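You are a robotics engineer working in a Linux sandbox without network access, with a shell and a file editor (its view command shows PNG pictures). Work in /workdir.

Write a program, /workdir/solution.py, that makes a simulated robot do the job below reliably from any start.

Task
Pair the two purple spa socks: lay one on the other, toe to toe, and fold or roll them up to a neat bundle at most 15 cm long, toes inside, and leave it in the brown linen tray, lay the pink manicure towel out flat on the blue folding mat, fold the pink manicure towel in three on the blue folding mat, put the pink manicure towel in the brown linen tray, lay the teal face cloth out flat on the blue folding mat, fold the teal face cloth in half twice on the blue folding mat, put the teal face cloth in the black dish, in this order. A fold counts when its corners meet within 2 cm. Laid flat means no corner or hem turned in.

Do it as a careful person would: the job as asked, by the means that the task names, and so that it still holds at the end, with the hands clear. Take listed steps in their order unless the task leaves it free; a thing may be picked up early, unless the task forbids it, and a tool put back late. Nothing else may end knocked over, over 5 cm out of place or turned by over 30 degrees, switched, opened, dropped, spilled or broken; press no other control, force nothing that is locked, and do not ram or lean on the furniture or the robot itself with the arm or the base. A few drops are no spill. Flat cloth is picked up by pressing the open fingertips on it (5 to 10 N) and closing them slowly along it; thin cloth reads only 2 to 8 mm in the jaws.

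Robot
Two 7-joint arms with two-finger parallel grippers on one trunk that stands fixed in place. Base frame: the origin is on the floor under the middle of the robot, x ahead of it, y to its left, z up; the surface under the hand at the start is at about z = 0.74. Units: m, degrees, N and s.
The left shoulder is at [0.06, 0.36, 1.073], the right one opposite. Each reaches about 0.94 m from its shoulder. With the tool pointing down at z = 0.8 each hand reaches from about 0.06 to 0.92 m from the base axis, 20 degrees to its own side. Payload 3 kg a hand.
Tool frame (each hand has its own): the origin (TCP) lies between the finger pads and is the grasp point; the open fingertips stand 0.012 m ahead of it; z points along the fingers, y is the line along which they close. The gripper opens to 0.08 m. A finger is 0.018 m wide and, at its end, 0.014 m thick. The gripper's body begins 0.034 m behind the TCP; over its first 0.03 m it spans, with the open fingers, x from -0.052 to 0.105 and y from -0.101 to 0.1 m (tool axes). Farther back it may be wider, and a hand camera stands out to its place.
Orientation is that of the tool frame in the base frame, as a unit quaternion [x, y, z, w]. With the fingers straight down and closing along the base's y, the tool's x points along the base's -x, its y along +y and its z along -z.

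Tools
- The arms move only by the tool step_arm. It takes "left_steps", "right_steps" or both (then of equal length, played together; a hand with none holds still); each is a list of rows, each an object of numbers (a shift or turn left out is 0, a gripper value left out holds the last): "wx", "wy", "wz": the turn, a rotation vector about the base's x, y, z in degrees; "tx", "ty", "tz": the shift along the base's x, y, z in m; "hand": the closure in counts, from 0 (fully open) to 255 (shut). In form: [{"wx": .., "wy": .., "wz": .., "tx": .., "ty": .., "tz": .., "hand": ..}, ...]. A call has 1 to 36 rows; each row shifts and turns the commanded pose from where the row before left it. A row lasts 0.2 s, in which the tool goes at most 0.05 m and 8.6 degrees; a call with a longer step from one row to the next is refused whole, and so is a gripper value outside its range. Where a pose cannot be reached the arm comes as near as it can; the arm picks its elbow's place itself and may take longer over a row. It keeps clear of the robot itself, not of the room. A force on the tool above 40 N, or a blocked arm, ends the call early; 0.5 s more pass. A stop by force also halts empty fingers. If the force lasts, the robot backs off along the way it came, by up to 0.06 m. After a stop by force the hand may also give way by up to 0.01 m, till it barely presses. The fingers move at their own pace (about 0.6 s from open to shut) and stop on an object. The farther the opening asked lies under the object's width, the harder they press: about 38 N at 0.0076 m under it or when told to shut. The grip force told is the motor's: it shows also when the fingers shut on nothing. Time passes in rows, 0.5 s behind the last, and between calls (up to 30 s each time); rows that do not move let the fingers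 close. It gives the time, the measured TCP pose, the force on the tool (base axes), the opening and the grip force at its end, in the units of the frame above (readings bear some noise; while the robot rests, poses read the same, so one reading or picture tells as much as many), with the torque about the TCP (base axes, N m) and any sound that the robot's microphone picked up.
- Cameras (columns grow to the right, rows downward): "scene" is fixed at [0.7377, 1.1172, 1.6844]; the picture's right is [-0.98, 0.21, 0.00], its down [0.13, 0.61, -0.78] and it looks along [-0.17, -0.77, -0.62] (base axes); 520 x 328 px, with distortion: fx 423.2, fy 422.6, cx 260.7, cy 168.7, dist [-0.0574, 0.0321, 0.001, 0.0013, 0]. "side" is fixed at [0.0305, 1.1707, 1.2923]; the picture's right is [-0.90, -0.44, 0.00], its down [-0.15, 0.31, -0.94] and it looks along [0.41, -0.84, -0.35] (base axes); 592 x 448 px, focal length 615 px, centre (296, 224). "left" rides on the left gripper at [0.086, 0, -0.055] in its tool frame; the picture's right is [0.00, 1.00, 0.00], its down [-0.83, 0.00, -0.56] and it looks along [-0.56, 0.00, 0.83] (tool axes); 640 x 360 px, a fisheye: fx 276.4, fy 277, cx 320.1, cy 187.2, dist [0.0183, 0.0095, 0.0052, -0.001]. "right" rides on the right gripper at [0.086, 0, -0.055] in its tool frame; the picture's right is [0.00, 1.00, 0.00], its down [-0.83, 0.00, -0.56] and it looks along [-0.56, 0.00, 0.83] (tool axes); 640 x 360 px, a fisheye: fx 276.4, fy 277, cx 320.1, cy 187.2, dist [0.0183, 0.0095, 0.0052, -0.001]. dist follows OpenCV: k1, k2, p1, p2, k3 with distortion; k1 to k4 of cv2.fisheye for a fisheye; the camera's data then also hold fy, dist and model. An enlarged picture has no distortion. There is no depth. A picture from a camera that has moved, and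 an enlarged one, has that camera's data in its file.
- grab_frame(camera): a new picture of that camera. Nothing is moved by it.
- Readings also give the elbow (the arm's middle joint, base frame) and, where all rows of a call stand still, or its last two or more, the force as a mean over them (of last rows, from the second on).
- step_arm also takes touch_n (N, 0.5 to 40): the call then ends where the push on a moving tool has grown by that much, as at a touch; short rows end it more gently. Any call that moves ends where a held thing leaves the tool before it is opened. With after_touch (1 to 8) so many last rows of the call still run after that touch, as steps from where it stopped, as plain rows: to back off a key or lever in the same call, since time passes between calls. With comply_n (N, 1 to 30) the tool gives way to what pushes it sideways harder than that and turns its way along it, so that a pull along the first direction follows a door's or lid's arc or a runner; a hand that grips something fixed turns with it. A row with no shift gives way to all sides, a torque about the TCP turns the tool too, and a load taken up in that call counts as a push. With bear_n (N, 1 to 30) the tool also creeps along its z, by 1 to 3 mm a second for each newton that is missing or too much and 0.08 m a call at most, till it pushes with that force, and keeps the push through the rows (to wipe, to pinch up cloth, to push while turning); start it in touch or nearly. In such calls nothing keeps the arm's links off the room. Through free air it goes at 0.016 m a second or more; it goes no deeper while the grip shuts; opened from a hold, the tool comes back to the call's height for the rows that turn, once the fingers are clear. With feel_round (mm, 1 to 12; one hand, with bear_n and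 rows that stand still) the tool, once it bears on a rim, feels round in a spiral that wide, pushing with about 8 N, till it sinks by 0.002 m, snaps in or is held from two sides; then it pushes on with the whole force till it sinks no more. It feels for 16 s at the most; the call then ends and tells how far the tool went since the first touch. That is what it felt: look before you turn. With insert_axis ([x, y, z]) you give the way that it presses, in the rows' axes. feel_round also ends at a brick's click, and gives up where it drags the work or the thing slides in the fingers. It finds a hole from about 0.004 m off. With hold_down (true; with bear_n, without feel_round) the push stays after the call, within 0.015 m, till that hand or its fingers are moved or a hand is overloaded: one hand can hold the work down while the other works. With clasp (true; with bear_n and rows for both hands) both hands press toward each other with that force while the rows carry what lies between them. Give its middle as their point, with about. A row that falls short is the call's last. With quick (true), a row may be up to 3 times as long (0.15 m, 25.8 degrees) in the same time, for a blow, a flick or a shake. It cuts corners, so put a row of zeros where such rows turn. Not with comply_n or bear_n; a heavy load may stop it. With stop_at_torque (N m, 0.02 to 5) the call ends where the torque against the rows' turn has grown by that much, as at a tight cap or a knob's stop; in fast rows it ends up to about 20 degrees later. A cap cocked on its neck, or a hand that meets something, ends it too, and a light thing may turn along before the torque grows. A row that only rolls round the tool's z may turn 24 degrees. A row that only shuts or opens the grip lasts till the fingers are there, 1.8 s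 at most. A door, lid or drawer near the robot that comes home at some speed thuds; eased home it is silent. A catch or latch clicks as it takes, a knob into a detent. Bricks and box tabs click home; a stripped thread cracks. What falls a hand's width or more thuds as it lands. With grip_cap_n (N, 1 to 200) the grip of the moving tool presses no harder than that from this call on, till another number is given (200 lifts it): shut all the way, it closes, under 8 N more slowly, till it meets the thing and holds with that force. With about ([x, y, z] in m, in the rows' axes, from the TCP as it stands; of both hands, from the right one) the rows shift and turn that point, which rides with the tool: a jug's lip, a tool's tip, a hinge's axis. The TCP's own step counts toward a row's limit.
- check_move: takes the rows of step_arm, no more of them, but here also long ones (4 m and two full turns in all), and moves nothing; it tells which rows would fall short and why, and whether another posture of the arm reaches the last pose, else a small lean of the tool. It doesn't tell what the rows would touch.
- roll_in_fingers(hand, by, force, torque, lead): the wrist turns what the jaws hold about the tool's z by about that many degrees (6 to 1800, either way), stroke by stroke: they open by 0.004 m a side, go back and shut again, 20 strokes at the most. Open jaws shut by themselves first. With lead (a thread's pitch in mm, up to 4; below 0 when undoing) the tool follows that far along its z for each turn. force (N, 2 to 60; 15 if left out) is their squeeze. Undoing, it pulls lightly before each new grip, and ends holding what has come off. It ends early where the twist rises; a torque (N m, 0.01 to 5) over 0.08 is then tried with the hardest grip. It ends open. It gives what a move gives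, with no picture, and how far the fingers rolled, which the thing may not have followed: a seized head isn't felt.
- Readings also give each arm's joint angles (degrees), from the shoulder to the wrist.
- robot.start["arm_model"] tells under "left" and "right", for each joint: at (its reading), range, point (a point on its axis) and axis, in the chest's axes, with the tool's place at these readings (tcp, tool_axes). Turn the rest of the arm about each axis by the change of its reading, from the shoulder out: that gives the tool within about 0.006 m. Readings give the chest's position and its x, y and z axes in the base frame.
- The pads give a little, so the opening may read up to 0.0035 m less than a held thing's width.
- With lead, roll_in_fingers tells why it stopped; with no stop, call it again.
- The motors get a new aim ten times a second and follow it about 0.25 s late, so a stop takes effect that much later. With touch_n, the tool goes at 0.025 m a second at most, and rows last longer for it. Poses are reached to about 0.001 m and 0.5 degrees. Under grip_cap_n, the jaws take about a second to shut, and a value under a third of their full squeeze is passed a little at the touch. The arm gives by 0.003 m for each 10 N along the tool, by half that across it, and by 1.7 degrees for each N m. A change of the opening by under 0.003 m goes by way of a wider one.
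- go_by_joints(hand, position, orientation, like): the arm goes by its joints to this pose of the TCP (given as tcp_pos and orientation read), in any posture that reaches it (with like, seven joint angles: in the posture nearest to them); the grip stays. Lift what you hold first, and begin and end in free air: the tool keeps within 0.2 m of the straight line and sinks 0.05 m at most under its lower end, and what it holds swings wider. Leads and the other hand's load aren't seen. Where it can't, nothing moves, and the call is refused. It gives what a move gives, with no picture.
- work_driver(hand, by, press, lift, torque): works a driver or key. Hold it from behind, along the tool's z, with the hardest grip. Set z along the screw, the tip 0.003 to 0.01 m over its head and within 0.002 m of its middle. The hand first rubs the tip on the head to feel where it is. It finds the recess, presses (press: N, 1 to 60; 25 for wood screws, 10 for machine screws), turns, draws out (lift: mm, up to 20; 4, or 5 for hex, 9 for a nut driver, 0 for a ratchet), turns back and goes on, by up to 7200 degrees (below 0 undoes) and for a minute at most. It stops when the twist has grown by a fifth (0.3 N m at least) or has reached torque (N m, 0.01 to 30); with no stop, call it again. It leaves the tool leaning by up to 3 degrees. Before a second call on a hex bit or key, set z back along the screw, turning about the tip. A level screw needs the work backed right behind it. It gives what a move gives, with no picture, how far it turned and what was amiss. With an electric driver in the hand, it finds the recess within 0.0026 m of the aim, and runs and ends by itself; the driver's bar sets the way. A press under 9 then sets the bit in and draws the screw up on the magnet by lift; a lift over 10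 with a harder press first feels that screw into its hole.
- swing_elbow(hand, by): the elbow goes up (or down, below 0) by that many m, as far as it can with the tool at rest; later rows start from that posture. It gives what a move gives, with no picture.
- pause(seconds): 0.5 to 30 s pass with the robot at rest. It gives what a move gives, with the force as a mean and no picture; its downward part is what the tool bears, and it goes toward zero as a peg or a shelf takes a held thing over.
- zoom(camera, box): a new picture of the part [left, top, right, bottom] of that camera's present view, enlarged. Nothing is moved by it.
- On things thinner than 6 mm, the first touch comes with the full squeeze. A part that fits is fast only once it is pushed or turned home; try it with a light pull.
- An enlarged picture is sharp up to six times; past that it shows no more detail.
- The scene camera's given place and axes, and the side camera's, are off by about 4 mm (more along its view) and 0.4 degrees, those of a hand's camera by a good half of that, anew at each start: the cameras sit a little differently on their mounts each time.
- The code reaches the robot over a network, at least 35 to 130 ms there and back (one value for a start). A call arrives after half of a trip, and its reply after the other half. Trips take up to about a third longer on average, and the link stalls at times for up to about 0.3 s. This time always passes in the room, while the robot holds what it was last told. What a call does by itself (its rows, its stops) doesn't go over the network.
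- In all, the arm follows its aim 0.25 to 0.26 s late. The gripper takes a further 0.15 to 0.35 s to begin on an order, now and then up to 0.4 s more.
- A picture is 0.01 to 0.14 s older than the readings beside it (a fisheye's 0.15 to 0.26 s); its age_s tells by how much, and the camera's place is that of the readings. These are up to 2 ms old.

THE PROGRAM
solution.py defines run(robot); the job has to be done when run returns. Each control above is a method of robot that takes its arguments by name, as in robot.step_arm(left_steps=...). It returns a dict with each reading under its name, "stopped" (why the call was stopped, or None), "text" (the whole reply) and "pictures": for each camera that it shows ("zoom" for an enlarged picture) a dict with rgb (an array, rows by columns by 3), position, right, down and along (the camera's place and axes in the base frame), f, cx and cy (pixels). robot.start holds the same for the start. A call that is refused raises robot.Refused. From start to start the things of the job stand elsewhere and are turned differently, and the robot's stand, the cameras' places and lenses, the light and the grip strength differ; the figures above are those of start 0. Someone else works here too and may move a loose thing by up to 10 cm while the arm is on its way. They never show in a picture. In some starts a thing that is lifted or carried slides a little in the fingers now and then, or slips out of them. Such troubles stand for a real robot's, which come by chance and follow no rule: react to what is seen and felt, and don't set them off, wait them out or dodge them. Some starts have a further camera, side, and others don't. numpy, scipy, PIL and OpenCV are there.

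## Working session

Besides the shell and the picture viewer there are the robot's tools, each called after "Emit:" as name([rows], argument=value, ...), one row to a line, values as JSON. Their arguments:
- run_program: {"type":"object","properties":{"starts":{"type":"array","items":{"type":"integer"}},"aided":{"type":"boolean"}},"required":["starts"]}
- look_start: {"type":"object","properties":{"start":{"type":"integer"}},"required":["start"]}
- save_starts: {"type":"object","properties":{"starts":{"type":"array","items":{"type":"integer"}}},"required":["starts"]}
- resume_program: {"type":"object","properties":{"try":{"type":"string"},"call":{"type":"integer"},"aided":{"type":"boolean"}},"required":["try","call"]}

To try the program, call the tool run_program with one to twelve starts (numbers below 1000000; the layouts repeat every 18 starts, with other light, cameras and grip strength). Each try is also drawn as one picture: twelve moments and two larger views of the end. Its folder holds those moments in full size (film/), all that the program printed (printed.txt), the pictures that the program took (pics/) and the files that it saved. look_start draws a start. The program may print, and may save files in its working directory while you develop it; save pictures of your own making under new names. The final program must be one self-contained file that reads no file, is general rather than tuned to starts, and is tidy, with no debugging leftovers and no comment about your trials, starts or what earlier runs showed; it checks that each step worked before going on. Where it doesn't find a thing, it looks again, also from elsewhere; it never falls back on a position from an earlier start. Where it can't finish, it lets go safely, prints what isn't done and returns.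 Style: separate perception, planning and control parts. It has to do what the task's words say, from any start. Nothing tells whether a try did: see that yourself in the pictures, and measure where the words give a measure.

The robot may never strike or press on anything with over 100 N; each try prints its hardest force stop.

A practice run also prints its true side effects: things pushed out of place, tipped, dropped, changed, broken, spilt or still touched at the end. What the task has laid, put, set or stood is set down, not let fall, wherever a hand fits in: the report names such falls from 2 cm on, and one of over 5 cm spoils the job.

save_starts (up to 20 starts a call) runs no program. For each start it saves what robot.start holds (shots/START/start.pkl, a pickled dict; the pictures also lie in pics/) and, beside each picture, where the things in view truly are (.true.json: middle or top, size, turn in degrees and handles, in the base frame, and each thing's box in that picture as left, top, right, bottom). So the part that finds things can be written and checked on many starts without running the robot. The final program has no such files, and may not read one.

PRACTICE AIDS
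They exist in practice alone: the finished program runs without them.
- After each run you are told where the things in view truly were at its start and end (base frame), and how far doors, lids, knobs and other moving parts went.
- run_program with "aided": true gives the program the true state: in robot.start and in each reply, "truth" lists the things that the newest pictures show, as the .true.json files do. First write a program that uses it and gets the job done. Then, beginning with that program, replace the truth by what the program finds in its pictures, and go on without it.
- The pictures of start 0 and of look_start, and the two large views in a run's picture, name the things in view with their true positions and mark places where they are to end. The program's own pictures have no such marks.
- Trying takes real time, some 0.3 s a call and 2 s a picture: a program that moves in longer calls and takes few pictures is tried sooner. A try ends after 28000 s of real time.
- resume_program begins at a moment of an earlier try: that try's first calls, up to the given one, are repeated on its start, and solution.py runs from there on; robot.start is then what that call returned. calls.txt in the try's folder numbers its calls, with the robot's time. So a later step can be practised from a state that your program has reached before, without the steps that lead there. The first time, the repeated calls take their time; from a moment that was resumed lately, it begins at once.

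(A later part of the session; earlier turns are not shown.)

Emit:
run_program(starts=[0,1,2,3,4,5,6,7,8,9,10,11], aided=true)

```text
start 0: the program ran to its end; ended at 84 s after 55 calls; force stops 0; side effects: none; picture: runs/010_start0/film.png
truly, at the start (base frame, m): brown linen tray top [0.469, -0.494, 0.744], turned 6.0 degrees; purple spa sock middle [0.521, 0.444, 0.743]; purple spa sock middle [0.52, 0.319, 0.743]; pink manicure towel middle [0.761, 0.143, 0.763]; blue folding mat top [0.48, -0.03, 0.743], turned -90.0 degrees; teal face cloth middle [0.805, -0.108, 0.759]; black dish top [0.798, -0.37, 0.744], turned 60.0 degrees; brown linen tray middle [0.469, -0.494, 0.755], turned 6.0 degrees; black dish middle [0.798, -0.37, 0.752], turned 60.0 degrees
truly, at the end (base frame, m): brown linen tray top [0.469, -0.494, 0.744], turned 6.0 degrees; purple spa sock middle [0.56, 0.329, 0.759]; purple spa sock middle [0.562, 0.297, 0.755]; pink manicure towel middle [0.761, 0.143, 0.763]; blue folding mat top [0.48, -0.03, 0.743], turned -90.0 degrees; teal face cloth middle [0.805, -0.108, 0.759]; black dish top [0.798, -0.37, 0.744], turned 60.0 degrees; brown linen tray middle [0.469, -0.494, 0.755], turned 6.0 degrees

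start 1: the program ran to its end; ended at 57 s after 30 calls; force stops 0; side effects: none; picture: runs/010_start1/film.png
truly, at the start (base frame, m): brown linen tray top [0.425, -0.445, 0.744], turned -90.0 degrees; purple spa sock middle [0.471, 0.444, 0.743]; purple spa sock middle [0.469, 0.319, 0.743]; pink manicure towel middle [0.711, 0.144, 0.763]; blue folding mat top [0.43, -0.03, 0.743], turned -90.0 degrees; teal face cloth middle [0.704, -0.082, 0.758]; black dish top [0.79, -0.332, 0.744], turned 136.0 degrees; black dish middle [0.79, -0.332, 0.752], turned 136.0 degrees; brown linen tray middle [0.425, -0.445, 0.755], turned -90.0 degrees
truly, at the end (base frame, m): brown linen tray top [0.425, -0.445, 0.744], turned -90.0 degrees; purple spa sock middle [0.47, 0.35, 0.75]; purple spa sock middle [0.472, 0.32, 0.742]; pink manicure towel middle [0.711, 0.144, 0.763]; blue folding mat top [0.43, -0.03, 0.743], turned -90.0 degrees; teal face cloth middle [0.704, -0.082, 0.758]; black dish top [0.79, -0.332, 0.744], turned 136.0 degrees; brown linen tray middle [0.425, -0.445, 0.755], turned -90.0 degrees

start 2: the program ran to its end; ended at 82 s after 53 calls; force stops 0; side effects: none; picture: runs/010_start2/film.png
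truly, at the start (base frame, m): brown linen tray top [0.457, -0.391, 0.744], turned -179.0 degrees; purple spa sock middle [0.521, 0.494, 0.743]; purple spa sock middle [0.519, 0.369, 0.743]; pink manicure towel middle [0.818, 0.236, 0.762]; blue folding mat top [0.48, 0.02, 0.743], turned -90.0 degrees; teal face cloth middle [0.793, -0.073, 0.757]; black dish top [0.815, -0.354, 0.744], turned -90.0 degrees; brown linen tray middle [0.457, -0.391, 0.755], turned -179.0 degrees
truly, at the end (base frame, m): brown linen tray top [0.457, -0.391, 0.744], turned -179.0 degrees; purple spa sock middle [0.56, 0.373, 0.759]; purple spa sock middle [0.578, 0.347, 0.747]; pink manicure towel middle [0.818, 0.236, 0.762]; blue folding mat top [0.48, 0.02, 0.743], turned -90.0 degrees; teal face cloth middle [0.793, -0.073, 0.757]; black dish top [0.815, -0.354, 0.744], turned -90.0 degrees; brown linen tray middle [0.457, -0.391, 0.755], turned -179.0 degrees

start 3: the program ran to its end; ended at 87 s after 52 calls; force stops 0; side effects: none; picture: runs/010_start3/film.png
truly, at the start (base frame, m): brown linen tray top [0.425, -0.545, 0.744], turned -90.0 degrees; purple spa sock middle [0.471, 0.344, 0.743]; purple spa sock middle [0.469, 0.219, 0.743]; pink manicure towel middle [0.711, 0.044, 0.763]; blue folding mat top [0.43, -0.13, 0.743], turned -90.0 degrees; teal face cloth middle [0.718, -0.185, 0.757]; black dish top [0.782, -0.42, 0.744], turned 93.0 degrees; brown linen tray middle [0.425, -0.545, 0.755], turned -90.0 degrees; black dish middle [0.782, -0.42, 0.752], turned 93.0 degrees
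truly, at the end (base frame, m): brown linen tray top [0.425, -0.545, 0.744], turned -90.0 degrees; purple spa sock middle [0.515, 0.218, 0.764]; purple spa sock middle [0.519, 0.192, 0.758]; pink manicure towel middle [0.711, 0.044, 0.763]; blue folding mat top [0.43, -0.13, 0.743], turned -90.0 degrees; teal face cloth middle [0.718, -0.185, 0.757]; black dish top [0.782, -0.42, 0.744], turned 93.0 degrees; brown linen tray middle [0.425, -0.545, 0.755], turned -90.0 degrees

start 4: the program ran to its end; ended at 136 s after 69 calls; force stops 0; side effects: none; picture: runs/010_start4/film.png
truly, at the start (base frame, m): brown linen tray top [0.425, -0.445, 0.744], turned -90.0 degrees; purple spa sock middle [0.471, 0.444, 0.743]; purple spa sock middle [0.47, 0.319, 0.743]; pink manicure towel middle [0.711, 0.143, 0.763]; blue folding mat top [0.43, -0.03, 0.743], turned -90.0 degrees; teal face cloth middle [0.725, -0.109, 0.759]; black dish top [0.751, -0.37, 0.744], turned -158.0 degrees; brown linen tray middle [0.425, -0.445, 0.755], turned -90.0 degrees
truly, at the end (base frame, m): brown linen tray top [0.425, -0.445, 0.744], turned -90.0 degrees; purple spa sock middle [0.471, 0.444, 0.743]; purple spa sock middle [0.47, 0.319, 0.743]; pink manicure towel middle [0.426, 0.007, 0.753]; blue folding mat top [0.43, -0.03, 0.743], turned -90.0 degrees; teal face cloth middle [0.725, -0.109, 0.759]; black dish top [0.751, -0.37, 0.744], turned -158.0 degrees; brown linen tray middle [0.425, -0.445, 0.755], turned -90.0 degrees

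start 5: the program ran to its end; ended at 171 s after 79 calls; force stops 0; side effects: none; picture: runs/010_start5/film.png
truly, at the start (base frame, m): brown linen tray top [0.425, -0.445, 0.744], turned -90.0 degrees; purple spa sock middle [0.471, 0.444, 0.743]; purple spa sock middle [0.469, 0.319, 0.743]; pink manicure towel middle [0.711, 0.144, 0.763]; blue folding mat top [0.43, -0.03, 0.743], turned -90.0 degrees; teal face cloth middle [0.73, -0.114, 0.758]; black dish top [0.754, -0.412, 0.744], turned -109.0 degrees; brown linen tray middle [0.425, -0.445, 0.755], turned -90.0 degrees
truly, at the end (base frame, m): brown linen tray top [0.425, -0.445, 0.744], turned -90.0 degrees; purple spa sock middle [0.471, 0.444, 0.743]; purple spa sock middle [0.469, 0.319, 0.743]; pink manicure towel middle [0.711, 0.144, 0.763]; blue folding mat top [0.43, -0.03, 0.743], turned -90.0 degrees; teal face cloth middle [0.431, -0.008, 0.752]; black dish top [0.754, -0.412, 0.744], turned -109.0 degrees

start 6: the program ran to its end; ended at 193 s after 88 calls; force stops 0; side effects: none; picture: runs/010_start6/film.png
truly, at the start (base frame, m): brown linen tray top [0.425, -0.445, 0.744], turned -90.0 degrees; purple spa sock middle [0.471, 0.444, 0.743]; purple spa sock middle [0.47, 0.319, 0.743]; pink manicure towel middle [0.766, 0.172, 0.763]; blue folding mat top [0.43, -0.03, 0.743], turned -90.0 degrees; teal face cloth middle [0.714, -0.106, 0.758]; black dish top [0.792, -0.381, 0.744], turned -144.0 degrees; brown linen tray middle [0.425, -0.445, 0.755], turned -90.0 degrees; black dish middle [0.792, -0.381, 0.752], turned -144.0 degrees
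truly, at the end (base frame, m): brown linen tray top [0.425, -0.445, 0.744], turned -90.0 degrees; purple spa sock middle [0.471, 0.444, 0.743]; purple spa sock middle [0.47, 0.319, 0.743]; pink manicure towel middle [0.432, -0.018, 0.747]; blue folding mat top [0.43, -0.03, 0.743], turned -90.0 degrees; teal face cloth middle [0.715, -0.106, 0.757]; black dish top [0.792, -0.381, 0.744], turned -144.0 degrees; brown linen tray middle [0.425, -0.445, 0.755], turned -90.0 degrees

start 7: the program ran to its end; ended at 232 s after 125 calls; force stops 0; side effects: none; picture: runs/010_start7/film.png
truly, at the start (base frame, m): brown linen tray top [0.432, -0.414, 0.744], turned -180.0 degrees; purple spa sock middle [0.521, 0.494, 0.743]; purple spa sock middle [0.519, 0.369, 0.743]; pink manicure towel middle [0.761, 0.194, 0.763]; blue folding mat top [0.48, 0.02, 0.743], turned -90.0 degrees; teal face cloth middle [0.754, -0.056, 0.757]; black dish top [0.804, -0.343, 0.744], turned 165.0 degrees; black dish middle [0.804, -0.343, 0.752], turned 165.0 degrees; brown linen tray middle [0.432, -0.414, 0.755], turned -180.0 degrees
truly, at the end (base frame, m): brown linen tray top [0.432, -0.414, 0.744], turned -180.0 degrees; purple spa sock middle [0.521, 0.494, 0.743]; purple spa sock middle [0.519, 0.369, 0.743]; pink manicure towel middle [0.761, 0.194, 0.763]; blue folding mat top [0.48, 0.02, 0.743], turned -90.0 degrees; teal face cloth middle [0.78, -0.358, 0.763]; black dish top [0.804, -0.343, 0.744], turned 165.0 degrees; black dish middle [0.804, -0.343, 0.752], turned 165.0 degrees

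start 8: the program ran to its end; ended at 223 s after 122 calls; force stops 0; side effects: none; picture: runs/010_start8/film.png
truly, at the start (base frame, m): brown linen tray top [0.425, -0.395, 0.744], turned -90.0 degrees; purple spa sock middle [0.471, 0.494, 0.743]; purple spa sock middle [0.47, 0.369, 0.743]; pink manicure towel middle [0.712, 0.193, 0.763]; blue folding mat top [0.43, 0.02, 0.743], turned -90.0 degrees; teal face cloth middle [0.718, -0.036, 0.757]; black dish top [0.754, -0.255, 0.744], turned 102.0 degrees; black dish middle [0.754, -0.255, 0.752], turned 102.0 degrees; brown linen tray middle [0.425, -0.395, 0.755], turned -90.0 degrees
truly, at the end (base frame, m): brown linen tray top [0.425, -0.395, 0.744], turned -90.0 degrees; purple spa sock middle [0.471, 0.494, 0.743]; purple spa sock middle [0.47, 0.369, 0.743]; pink manicure towel middle [0.43, -0.364, 0.768]; blue folding mat top [0.43, 0.02, 0.743], turned -90.0 degrees; teal face cloth middle [0.718, -0.036, 0.757]; black dish top [0.754, -0.255, 0.744], turned 102.0 degrees; brown linen tray middle [0.425, -0.395, 0.755], turned -90.0 degrees; black dish middle [0.754, -0.255, 0.752], turned 102.0 degrees

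start 9: the program ran to its end; ended at 199 s after 132 calls; force stops 0; side effects: none; picture: runs/010_start9/film.png
truly, at the start (base frame, m): brown linen tray top [0.425, -0.445, 0.744], turned -90.0 degrees; purple spa sock middle [0.471, 0.444, 0.743]; purple spa sock middle [0.47, 0.319, 0.743]; pink manicure towel middle [0.773, 0.175, 0.762]; blue folding mat top [0.43, -0.03, 0.743], turned -90.0 degrees; teal face cloth middle [0.775, -0.064, 0.757]; black dish top [0.725, -0.402, 0.744], turned 14.0 degrees; brown linen tray middle [0.425, -0.445, 0.755], turned -90.0 degrees
truly, at the end (base frame, m): brown linen tray top [0.425, -0.445, 0.744], turned -90.0 degrees; purple spa sock middle [0.471, 0.444, 0.743]; purple spa sock middle [0.47, 0.319, 0.743]; pink manicure towel middle [0.773, 0.175, 0.762]; blue folding mat top [0.43, -0.03, 0.743], turned -90.0 degrees; teal face cloth middle [0.448, -0.098, 0.757]; black dish top [0.725, -0.402, 0.744], turned 14.0 degrees; brown linen tray middle [0.425, -0.445, 0.755], turned -90.0 degrees; black dish middle [0.725, -0.402, 0.752], turned 14.0 degrees

start 10: the program ran to its end; ended at 151 s after 120 calls; force stops 0; side effects: none; picture: runs/010_start10/film.png
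truly, at the start (base frame, m): brown linen tray top [0.397, -0.439, 0.744], turned 4.0 degrees; purple spa sock middle [0.471, 0.494, 0.743]; purple spa sock middle [0.47, 0.369, 0.743]; pink manicure towel middle [0.764, 0.185, 0.762]; blue folding mat top [0.43, 0.02, 0.743], turned -90.0 degrees; teal face cloth middle [0.718, -0.036, 0.757]; black dish top [0.719, -0.265, 0.744], turned 98.0 degrees; black dish middle [0.719, -0.265, 0.752], turned 98.0 degrees; brown linen tray middle [0.397, -0.439, 0.755], turned 4.0 degrees
truly, at the end (base frame, m): brown linen tray top [0.397, -0.439, 0.744], turned 4.0 degrees; purple spa sock middle [0.471, 0.494, 0.743]; purple spa sock middle [0.47, 0.369, 0.743]; pink manicure towel middle [0.424, 0.014, 0.747]; blue folding mat top [0.43, 0.02, 0.743], turned -90.0 degrees; teal face cloth middle [0.718, -0.036, 0.757]; black dish top [0.719, -0.265, 0.744], turned 98.0 degrees

start 11: the program ran to its end; ended at 198 s after 127 calls; force stops 0; side effects: none; picture: runs/010_start11/film.png
truly, at the start (base frame, m): brown linen tray top [0.425, -0.445, 0.744], turned -90.0 degrees; purple spa sock middle [0.471, 0.444, 0.743]; purple spa sock middle [0.469, 0.319, 0.743]; pink manicure towel middle [0.711, 0.144, 0.763]; blue folding mat top [0.43, -0.03, 0.743], turned -90.0 degrees; teal face cloth middle [0.758, -0.076, 0.757]; black dish top [0.744, -0.333, 0.744], turned -88.0 degrees; brown linen tray middle [0.425, -0.445, 0.755], turned -90.0 degrees; black dish middle [0.744, -0.333, 0.752], turned -88.0 degrees
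truly, at the end (base frame, m): brown linen tray top [0.425, -0.445, 0.744], turned -90.0 degrees; purple spa sock middle [0.471, 0.444, 0.743]; purple spa sock middle [0.469, 0.319, 0.743]; pink manicure towel middle [0.712, 0.143, 0.762]; blue folding mat top [0.43, -0.03, 0.743], turned -90.0 degrees; teal face cloth middle [0.444, -0.091, 0.759]; black dish top [0.744, -0.333, 0.744], turned -88.0 degrees; brown linen tray middle [0.425, -0.445, 0.755], turned -90.0 degrees; black dish middle [0.744, -0.333, 0.752], turned -88.0 degrees
```

```bash
cd /workdir && ls && ls dev && for s in 0 1 2 3; do echo "== $s"; grep -v "pic \|press" runs/010_start$s/log.txt | cut -c1-190; done
```

```text
__pycache__
dev
pics
runs
shots
solution.py
start0
v
base0.py
build.sh
cam.py
devlib.py
e1.py
e2.py
e3.py
e4.py
e5.py
e6.py
e7.py
e8.py
elook.py
lib.py
mont.py
p0_head.py
p1_perception.py
p2_planning.py
p3_control.py
r7.py
r8.py
rows.py
t1.py
t2.py
t3.py
t4.py
ticket
== 0
[0|0s] {'c': {'pink': array([0.761, 0.143]), 'teal': array([ 0.805, -0.108])}, 'dishyaw': 60.0, 'trayyaw': 6.0, 'h': 0.15, 'over': 0, 'cw': 0.05, 'style': 'plain'}
[11|45s] pinch {'left': (0.7543, 0.0041, 9.9, 6.6)}
[16|102s] smooth {'left': (np.float64(0.7595), [-0.7, 0.5, 1.2])}
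[21|139s] toe [0.3712 0.4753] [-0.8622  0.5066] [0.3435 0.4751] [-0.9154  0.4027]
[30|185s] pinch {'left': (0.7542, 0.0026, 38.1, 6.7)}
[35|250s] smooth {'left': (np.float64(0.7624), [0.0, 0.2, 0.4])}
[44|296s] pair 0.03732 0.029162499999999997
[56|375s] pinch {'left': (0.7561, 0.0037, 27.6, 6.4)}
[59|419s] folded 0.0036 0.1
[66|457s] half -0.020915212853186656 0.20006394397426916
[75|519s] pinch {'left': (0.7591, 0.0065, 7.5, 6.1)}
[77|579s] folded 0.006 0.3
[84|613s] bundle 0.1373465132435474 0.1353769347828465 [0.7651 0.7768 0.8087]
== 1
[0|0s] {'c': {'pink': array([0.711, 0.144]), 'teal': array([ 0.704, -0.082])}, 'dishyaw': 136.0, 'trayyaw': -90.0, 'h': 0.21, 'over': 0, 'cw': 0.05, 'style': 'sweep'}
[12|72s] pinch {'left': (0.754, 0.0061, 4.3, 8.3)}
[18|132s] smooth {'left': (np.float64(0.7579), [0.6, -0.8, 1.1])}
[25|183s] toe [0.3194 0.4405] [-0.9906  0.137 ] [0.2941 0.4734] [-0.9159  0.4014]
[36|226s] pinch {'left': (0.7542, 0.0033, 25.9, 7.2)}
[42|301s] smooth {'left': (np.float64(0.7613), [-0.1, 0.1, -0.2])}
[47|332s] lag {'left': array([-0.217, -0.065, -0.291]), 'right': array([-0.   ,  0.   , -0.001])} {'left': (array([  0.53,   0.41,   1.14,   0.  , -22.  ,   0.  ]), 0.552), 'right': (array([
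[52|345s] pair 0.0359255 0.028116
[57|352s] lag {'left': array([ 0.011, -0.003,  0.06 ]), 'right': array([-0.   ,  0.   , -0.001])} {'left': (array([   0.32,    0.35,    0.82, -116.25,    0.  ,    3.  ]), 0.168), 'right': (a
== 2
[0|0s] {'c': {'pink': array([0.818, 0.236]), 'teal': array([ 0.793, -0.073])}, 'dishyaw': -90.0, 'trayyaw': -179.0, 'h': 0.15, 'over': 0.015, 'cw': 0.06, 'style': 'plain'}
[11|48s] pinch {'left': (0.7542, 0.0054, 4.9, 5.2)}
[16|113s] smooth {'left': (np.float64(0.7573), [0.1, 0.4, 2.2])}
[22|147s] toe [0.3918 0.5267] [-0.8239  0.5667] [0.3459 0.522 ] [-0.9144  0.4049]
[31|198s] pinch {'left': (0.7541, 0.0028, 24.9, 5.9)}
[36|278s] smooth {'left': (np.float64(0.7593), [-0.4, 0.0, -0.2])}
[45|328s] pair 0.0349545 0.0281755
[55|395s] pinch {'left': (0.7559, 0.0052, 19.5, 6.7)}
[58|429s] folded 0.0051 1.6
[65|469s] half -0.011744398297337963 0.19414291816510557
[73|554s] pinch {'left': (0.7607, 0.0048, 26.9, 7.4)}
[74|586s] folded 0.0048 1.5
[82|620s] bundle 0.1825353218782337 0.15592792206081038 [0.7427 0.7596 0.7782]
== 3
[0|0s] {'c': {'pink': array([0.711, 0.044]), 'teal': array([ 0.718, -0.185])}, 'dishyaw': 93.0, 'trayyaw': -90.0, 'h': 0.21, 'over': 0.015, 'cw': 0.06, 'style': 'sweep'}
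[10|36s] pinch {'left': (0.7541, 0.0038, 23.7, 7.6)}
[16|118s] smooth {'left': (np.float64(0.7585), [-0.2, -0.6, 0.9])}
[22|155s] toe [0.3518 0.399 ] [-0.7388  0.6739] [0.2971 0.3729] [-0.9188  0.3947]
[30|210s] pinch {'left': (0.7541, 0.0028, 30.8, 5.5)}
[36|314s] smooth {'left': (np.float64(0.7605), [-0.3, 0.0, 0.7])}
[47|390s] pair 0.036373499999999996 0.028669499999999997
[58|433s] pinch {'left': (0.7554, 0.0054, 19.9, 6.7)}
[60|462s] folded 0.0053 1.1
[68|502s] half -0.011273692618146045 0.19555052622003288
[77|600s] pinch {'left': (0.7603, 0.0069, 26.0, 6.9)}
[78|619s] folded 0.0069 -0.3
[86|694s] bundle 0.158 0.11400000000000005 [0.7574 0.7835 0.7979]
```

```bash
cd /workdir && cat dev/p0_head.py dev/p1_perception.py
```

```text
"""Pairs and bundles two socks, and flattens, folds and stows a towel and a face cloth.

The file has four parts: perception (pictures to shapes on the table), planning (shapes to
grips and paths), control (grips and paths to robot calls) and the job that ties them together.
Lengths are in metres and angles in degrees, in the base frame.
"""
from dataclasses import dataclass, replace

import cv2
import numpy as np
from scipy.spatial.transform import Rotation

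cv2.setNumThreads(1)

HANDS = ("left", "right")
SIDE = {"left": 1.0, "right": -1.0}
OTHER = {"left": "right", "right": "left"}
SHOULDER = {"left": np.array([0.06, 0.36, 1.073]), "right": np.array([0.06, -0.36, 1.073])}
TABLE_Z = 0.74
MAT_Z = 0.743
FINGERTIP = 0.012           # how far the fingertips stand ahead of the TCP
FULL_OPENING = 0.08
CAMERA_IN_TOOL = np.array([0.086, 0.0, -0.055])
CAMERA_AXES_IN_TOOL = np.array([[0.0, 1.0, 0.0], [-0.8274, 0.0, -0.5617], [-0.5617, 0.0, 0.8274]])


def unit(v):
    v = np.asarray(v, float)
    return v / (np.linalg.norm(v) + 1e-12)


def dist(a, b):
    return float(np.linalg.norm(np.asarray(a, float) - np.asarray(b, float)))


def heading(v):
    return float(np.degrees(np.arctan2(v[1], v[0])))


def direction(angle):
    return np.array([np.cos(np.radians(angle)), np.sin(np.radians(angle))])


def perp(v):
    return np.array([-v[1], v[0]])


def cross(a, b):
    return a[..., 0] * b[..., 1] - a[..., 1] * b[..., 0]


def wrap(angle, middle=0.0, period=360.0):
    return (angle - middle + period / 2) % period - period / 2 + middle


def at(xy, z):
    return np.array([xy[0], xy[1], z], float)


# ======================================================================== perception

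# Hue range, least saturation and least brightness of each coloured thing.
COLOURS = {
    "purple": (243, 305, 0.18, 0.10),
    "pink": (312, 372, 0.14, 0.20),
    "teal": (155, 196, 0.36, 0.08),
    "blue": (208, 236, 0.27, 0.12),
    "brown": (13, 33, 0.24, 0.12),
}


def project(picture, points):
    """Pixel columns and rows at which a picture shows base-frame points."""
    d = points - picture["position"]
    x, y, z = d @ picture["right"], d @ picture["down"], d @ picture["along"]
    k = picture.get("dist")
    if picture.get("model") == "fisheye":
        r = np.hypot(x, y) + 1e-9
        t = np.arctan2(r, z)
        t2 = t * t
        scale = t * (1 + t2 * (k[0] + t2 * (k[1] + t2 * (k[2] + t2 * k[3])))) / r
        u, v = x * scale, y * scale
    else:
        z = np.maximum(z, 1e-3)
        u, v = x / z, y / z
        if k is not None:
            r2 = u * u + v * v
            scale = 1 + r2 * (k[0] + r2 * (k[1] + r2 * k[4]))
            u, v = (u * scale + 2 * k[2] * u * v + k[3] * (r2 + 2 * u * u),
                    v * scale + k[2] * (r2 + 2 * v * v) + 2 * k[3] * u * v)
    return u * picture["f"] + picture["cx"], v * picture.get("fy", picture["f"]) + picture["cy"]


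def clear_of_fingers(picture, points):
    """Which points a hand camera sees past its own open fingers."""
    d = points - picture["position"]
    x, y, z = d @ picture["right"], d @ picture["down"], d @ picture["along"]
    return (z > 0.3 * np.abs(x)) & ((y < 0.24 * z) | ((np.abs(x) < 0.3 * z) & (y < 0.6 * z)))


class Grid:
    """A map of part of the table: rows run along x and columns along y."""

    def __init__(self, middle, half, cell):
        self.cell = cell
        self.origin = np.asarray(middle, float)[:2] - half
        self.shape = tuple(int(n) for n in np.round(2 * np.ones(2) * half / cell))

    def points(self, z):
        rows, cols = np.indices(self.shape, dtype=np.float32)
        return np.dstack([self.origin[0] + rows * self.cell, self.origin[1] + cols * self.cell, z + 0 * rows])

    def to_world(self, col_row):
        return np.asarray(col_row, float)[..., ::-1] * self.cell + self.origin

    def to_cell(self, xy):
        return ((np.asarray(xy, float) - self.origin) / self.cell)[..., ::-1]

    def sample(self, layer, xy):
        cells = np.round(self.to_cell(xy)).astype(int)
        return layer[np.clip(cells[..., 1], 0, self.shape[0] - 1), np.clip(cells[..., 0], 0, self.shape[1] - 1)]


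def rectify(picture, grid, z, on_hand=True):
    """The picture laid onto the grid at height z, and the cells that it shows."""
    points = grid.points(z)
    u, v = project(picture, points)
    rows, cols = picture["rgb"].shape[:2]
    seen = (u >= 0) & (u <= cols - 1) & (v >= 0) & (v <= rows - 1)
    if on_hand:
        seen &= clear_of_fingers(picture, points)
    rgb = cv2.remap(picture["rgb"], u.astype(np.float32), v.astype(np.float32), cv2.INTER_LINEAR)
    return rgb, seen


def colour_mask(rgb, colour):
    hue, sat, val = cv2.split(cv2.cvtColor(cv2.GaussianBlur(rgb, (3, 3), 0).astype(np.float32) / 255,
                                           cv2.COLOR_RGB2HSV))
    low, high, least_sat, least_val = COLOURS[colour]
    return ((hue - low) % 360 <= high - low) & (sat >= least_sat) & (val >= least_val)


def disc(radius):
    return cv2.getStructuringElement(cv2.MORPH_ELLIPSE, (2 * radius + 1, 2 * radius + 1))


def blobs(mask, grid, least_area):
    """Filled connected parts of a mask, the largest first."""
    mask = cv2.morphologyEx(mask.astype(np.uint8), cv2.MORPH_OPEN, disc(1))
    mask = cv2.morphologyEx(mask, cv2.MORPH_CLOSE, disc(1))
    contours = cv2.findContours(mask, cv2.RETR_EXTERNAL, cv2.CHAIN_APPROX_NONE)[0]
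    shapes = [Shape(grid, c) for c in contours if cv2.contourArea(c) * grid.cell ** 2 >= least_area]
    return sorted(shapes, key=lambda shape: -shape.area)


class Shape:
    """The outline of a thing seen from above, with its tightest rectangle."""

    def __init__(self, grid, contour):
        self.grid = grid
        self.mask = cv2.drawContours(np.zeros(grid.shape, np.uint8), [contour], -1, 1, -1)
        moments = cv2.moments(contour)
        self.area = moments["m00"] * grid.cell ** 2
        self.middle = grid.to_world([moments["m10"] / moments["m00"], moments["m01"] / moments["m00"]])
        outline = grid.to_world(contour[:, 0])
        if cross(outline, np.roll(outline, -1, 0)).sum() < 0:
            outline = outline[::-1]
        self.outline = resample(outline, 0.001)
        self.box = grid.to_world(cv2.boxPoints(cv2.minAreaRect(contour)))
        a, b = self.box[1] - self.box[0], self.box[2] - self.box[1]
        a, b = sorted((a, b), key=lambda side: -np.linalg.norm(side))
        self.length, self.width, self.axis = np.linalg.norm(a), np.linalg.norm(b), unit(a)
        self.centre = self.box.mean(0)


def resample(loop, step):
    """A closed line smoothed a little and cut into equal steps."""
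    loop = sum(np.roll(loop, k, 0) for k in (-1, 0, 1)) / 3
    loop = np.vstack([loop, loop[:1]])
    run = np.r_[0, np.cumsum(np.linalg.norm(np.diff(loop, axis=0), axis=1))]
    s = np.arange(0, run[-1], step)
    return np.c_[np.interp(s, run, loop[:, 0]), np.interp(s, run, loop[:, 1])]


def grain(rgb, mask):
    """The fine pattern of the cloth inside the mask, free of its outline and of the lighting."""
    weight = cv2.erode(mask.astype(np.uint8), disc(1)).astype(np.float32)
    light = np.log(rgb.astype(np.float32).sum(2) + 30)
    fine, coarse = (cv2.GaussianBlur(light * weight, (0, 0), s) / (cv2.GaussianBlur(weight, (0, 0), s) + 1e-4)
                    for s in (0.7, 3.0))
    return np.tanh((fine - coarse) / 0.04) * weight


class Cloth:
    """A cloth seen from two places: its outline, and how high its top lies at each point."""

    def __init__(self, shape, rgb, eye, z, heights, whole):
        self.shape, self.rgb, self.eye, self.z, self.heights, self.whole = shape, rgb, eye, z, heights, whole

    def height_near(self, xy, radius=0.008):
        col, row = np.round(self.shape.grid.to_cell(xy)).astype(int)
        n = int(radius / self.shape.grid.cell)
        patch = self.heights[max(row - n, 0):row + n + 1, max(col - n, 0):col + n + 1]
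        return float(np.nanmedian(patch)) if np.isfinite(patch).any() else self.z

    def true_place(self, xy, z):
        """Where a point of the map really is if it lies at height z."""
        return self.eye[:2] + (xy - self.eye[:2]) * (self.eye[2] - z) / (self.eye[2] - self.z)


def stereo_heights(grid, z, eyes, patterns, levels):
    """For each cell of the first view, the level at which the second view agrees with it best."""
    def blur(a):
        return cv2.GaussianBlur(a, (0, 0), 3.0)

    costs = []
    for level in levels:
        first, second = ((eye[2] - level) / (eye[2] - z) for eye in eyes)
        a, b = (grid.to_cell(eye[:2]) for eye in eyes)
        shift = b + (a * (1 - first) - b) / second
        warp = np.float32([[first / second, 0, shift[0]], [0, first / second, shift[1]]])
        moved = cv2.warpAffine(patterns[1], warp, grid.shape[::-1], flags=cv2.INTER_LINEAR | cv2.WARP_INVERSE_MAP)
        costs.append(blur((patterns[0] - moved) ** 2) / (blur(patterns[0] ** 2 + moved ** 2) + 1e-4))
    costs = np.array(costs)
    best = np.clip(costs.argmin(0), 1, len(levels) - 2)
    below, here, above = (np.take_along_axis(costs, (best + k)[None], 0)[0] for k in (-1, 0, 1))
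    between = np.clip(0.5 * (below - above) / (below + above - 2 * here + 1e-6), -1, 1)
    return np.where(here < 0.45, levels[best] + between * (levels[1] - levels[0]), np.nan)


def see_cloths(pictures, grid, z, colour):
    """The cloths of that colour, the largest first; with two pictures they have their heights."""
    views = [rectify(picture, grid, z) for picture in pictures]
    masks = [colour_mask(rgb, colour) & seen for rgb, seen in views]
    eyes = [picture["position"] for picture in pictures]
    heights = np.full(grid.shape, np.nan)
    if len(pictures) > 1 and masks[0].any():
        patterns = [grain(rgb, mask) for (rgb, _), mask in zip(views, masks)]
        heights = stereo_heights(grid, z, eyes, patterns, np.arange(TABLE_Z - 0.008, TABLE_Z + 0.08, 0.002))
    inside = cv2.erode(views[0][1].astype(np.uint8), disc(3), borderValue=0)
    return [Cloth(shape, views[0][0], eyes[0], z, np.where(shape.mask, heights, np.nan), not (shape.mask > inside).any())
            for shape in blobs(masks[0], grid, 0.002)]


@dataclass
class Corner:
    """A point of the outline that may be a corner of the cloth."""
    point: np.ndarray
    on_map: np.ndarray
    edges: tuple        # unit vectors along the outline, ahead and behind
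    angle: float
    height: float
    likeness: float     # 0 to 1: square, sharp, straight-edged and lying low

    @property
    def inward(self):
        return unit(self.edges[0] + self.edges[1])


def fit_line(points):
    middle = points.mean(0)
    _, spread, axes = np.linalg.svd(points - middle, full_matrices=False)
    along = axes[0] * np.sign(axes[0] @ (points[-1] - points[0]))
    return middle, along, spread[1] / np.sqrt(len(points))


def meet(p, u, q, v):
    return p + u * cross(q - p, v) / cross(u, v)


def turn_between(a, b):
    return np.degrees(np.arctan2(cross(a, b), (a * b).sum(-1)))


def find_corners(cloth):
    """The jutting points of a cloth's outline, rated by how much they look like its corners."""
    outline = cloth.shape.outline
    count = len(outline)
    angles = turn_between(np.roll(outline, -14, 0) - outline, np.roll(outline, 14, 0) - outline) % 360
    corners, taken = [], []
    for i in np.argsort(angles):
        if angles[i] > 140:
            break
        if any(min(abs(i - j), count - abs(i - j)) < 18 for j in taken):
            continue
        taken.append(i)
        (p, u, bend_u), (q, v, bend_v) = (fit_line(outline[(i + sign * np.arange(4, 24)) % count]) for sign in (1, -1))
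        angle = turn_between(u, v) % 360
        if not 5 < angle < 160:
            continue
        tip = meet(p, u, q, v)
        blunt = np.linalg.norm(outline - tip, axis=1).min()
        point = tip if blunt < 0.004 else outline[i]
        height = cloth.height_near(point + 0.014 * unit(u + v))
        doubt = (((angle - 93) / 14) ** 2 + (max(0, blunt - 0.0012) / 0.0015) ** 2
                 + ((bend_u + bend_v) / 0.0012) ** 2 + min(2.0, (max(0, height - MAT_Z - 0.009) / 0.010) ** 2))
        corners.append(Corner(cloth.true_place(point, height), point, (u, v), angle, height, float(np.exp(-doubt / 2))))
    return corners


@dataclass
class Outline:
    """A four-sided cloth: its corners in turn, and how far the outline strays from them."""
    corners: np.ndarray
    stray: float

    @property
    def sides(self):
        return np.linalg.norm(np.roll(self.corners, -1, 0) - self.corners, axis=1)

    @property
    def middle(self):
        return self.corners.mean(0)

    def facing(self, way):
        """The corners, beginning with the two that end the side which faces that way."""
        outward = (self.corners + np.roll(self.corners, -1, 0)) / 2 - self.middle
        return np.roll(self.corners, -int(np.argmax([unit(o) @ way for o in outward])), 0)


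def gap_to_side(points, a, b):
    share = np.clip((points - a) @ (b - a) / ((b - a) @ (b - a)), 0, 1)
    return np.linalg.norm(points - a - share[:, None] * (b - a), axis=1), share


def fit_outline(shape):
    """The four straight sides that follow a shape's outline best."""
    points = shape.outline
    corners = shape.box if cross(shape.box[1] - shape.box[0], shape.box[2] - shape.box[1]) > 0 else shape.box[::-1]
    for _ in range(3):
        gaps, shares = map(np.array, zip(*(gap_to_side(points, corners[i], corners[(i + 1) % 4]) for i in range(4))))
        lines = []
        for i in range(4):
            own = points[(gaps.argmin(0) == i) & (np.abs(shares[i] - 0.5) < 0.44)]
            if len(own) < 20:
                return Outline(corners, 1.0)
            lines.append(fit_line(own)[:2])
        if any(abs(cross(lines[i - 1][1], lines[i][1])) < 0.5 for i in range(4)):
            return Outline(corners, 1.0)
        corners = np.array([meet(*lines[i - 1], *lines[i]) for i in range(4)])
    missing = max(np.linalg.norm(points - corner, axis=1).min() for corner in corners)
    return Outline(corners, float(max(gaps.min(0).max(), 0.7 * missing)))


@dataclass
class Sock:
    """A sock lying stretched out: three points of its middle line."""
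    toe: np.ndarray
    heel: np.ndarray
    cuff: np.ndarray
    shape: Shape

    @property
    def foot(self):
        return unit(self.toe - self.heel)

    @property
    def leg(self):
        return unit(self.cuff - self.heel)

    @property
    def bend(self):
        """Which way the sock bends, +1 or -1; it changes when the sock is turned over."""
        return np.sign(cross(self.foot, self.leg))

    def turned_round(self):
        return Sock(self.cuff, self.heel, self.toe, self.shape)


def fit_sock(shape):
    """The sock that a shape shows, or None if it is not one straight foot and one straight leg."""
    if not 0.30 < shape.length < 0.42:
        return None
    points = shape.grid.to_world(np.argwhere(shape.mask)[:, ::-1])
    tips = shape.outline[::4]
    spans = np.linalg.norm(tips[:, None] - tips[None], axis=2)
    a, b = tips[list(np.unravel_index(spans.argmax(), spans.shape))]
    share = (points - a) @ (b - a) / spans.max() ** 2
    limbs = []
    for shares in (np.arange(0.40, 0.17, -0.02), np.arange(0.60, 0.83, 0.02)):
        middles = np.array([points[np.abs(share - s) < 0.01].mean(0) for s in shares])
        limbs.append(fit_line(middles))
    if max(limb[2] for limb in limbs) > 0.004 or not 20 < abs(turn_between(limbs[0][1], -limbs[1][1])) < 80:
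        return None
    heel = meet(*limbs[0][:2], *limbs[1][:2])
    ends, taper = [], []
    for _, along, _ in limbs:
        run = (points - heel) @ along
        ends.append(heel + along * np.percentile(run, 99.8))
        last, before = (np.count_nonzero(np.abs(run - run.max() + d) < 0.008) for d in (0.012, 0.06))
        taper.append(last / max(before, 1))
    toe = int(np.argmin(taper))
    return Sock(ends[toe], heel, ends[1 - toe], shape)
```

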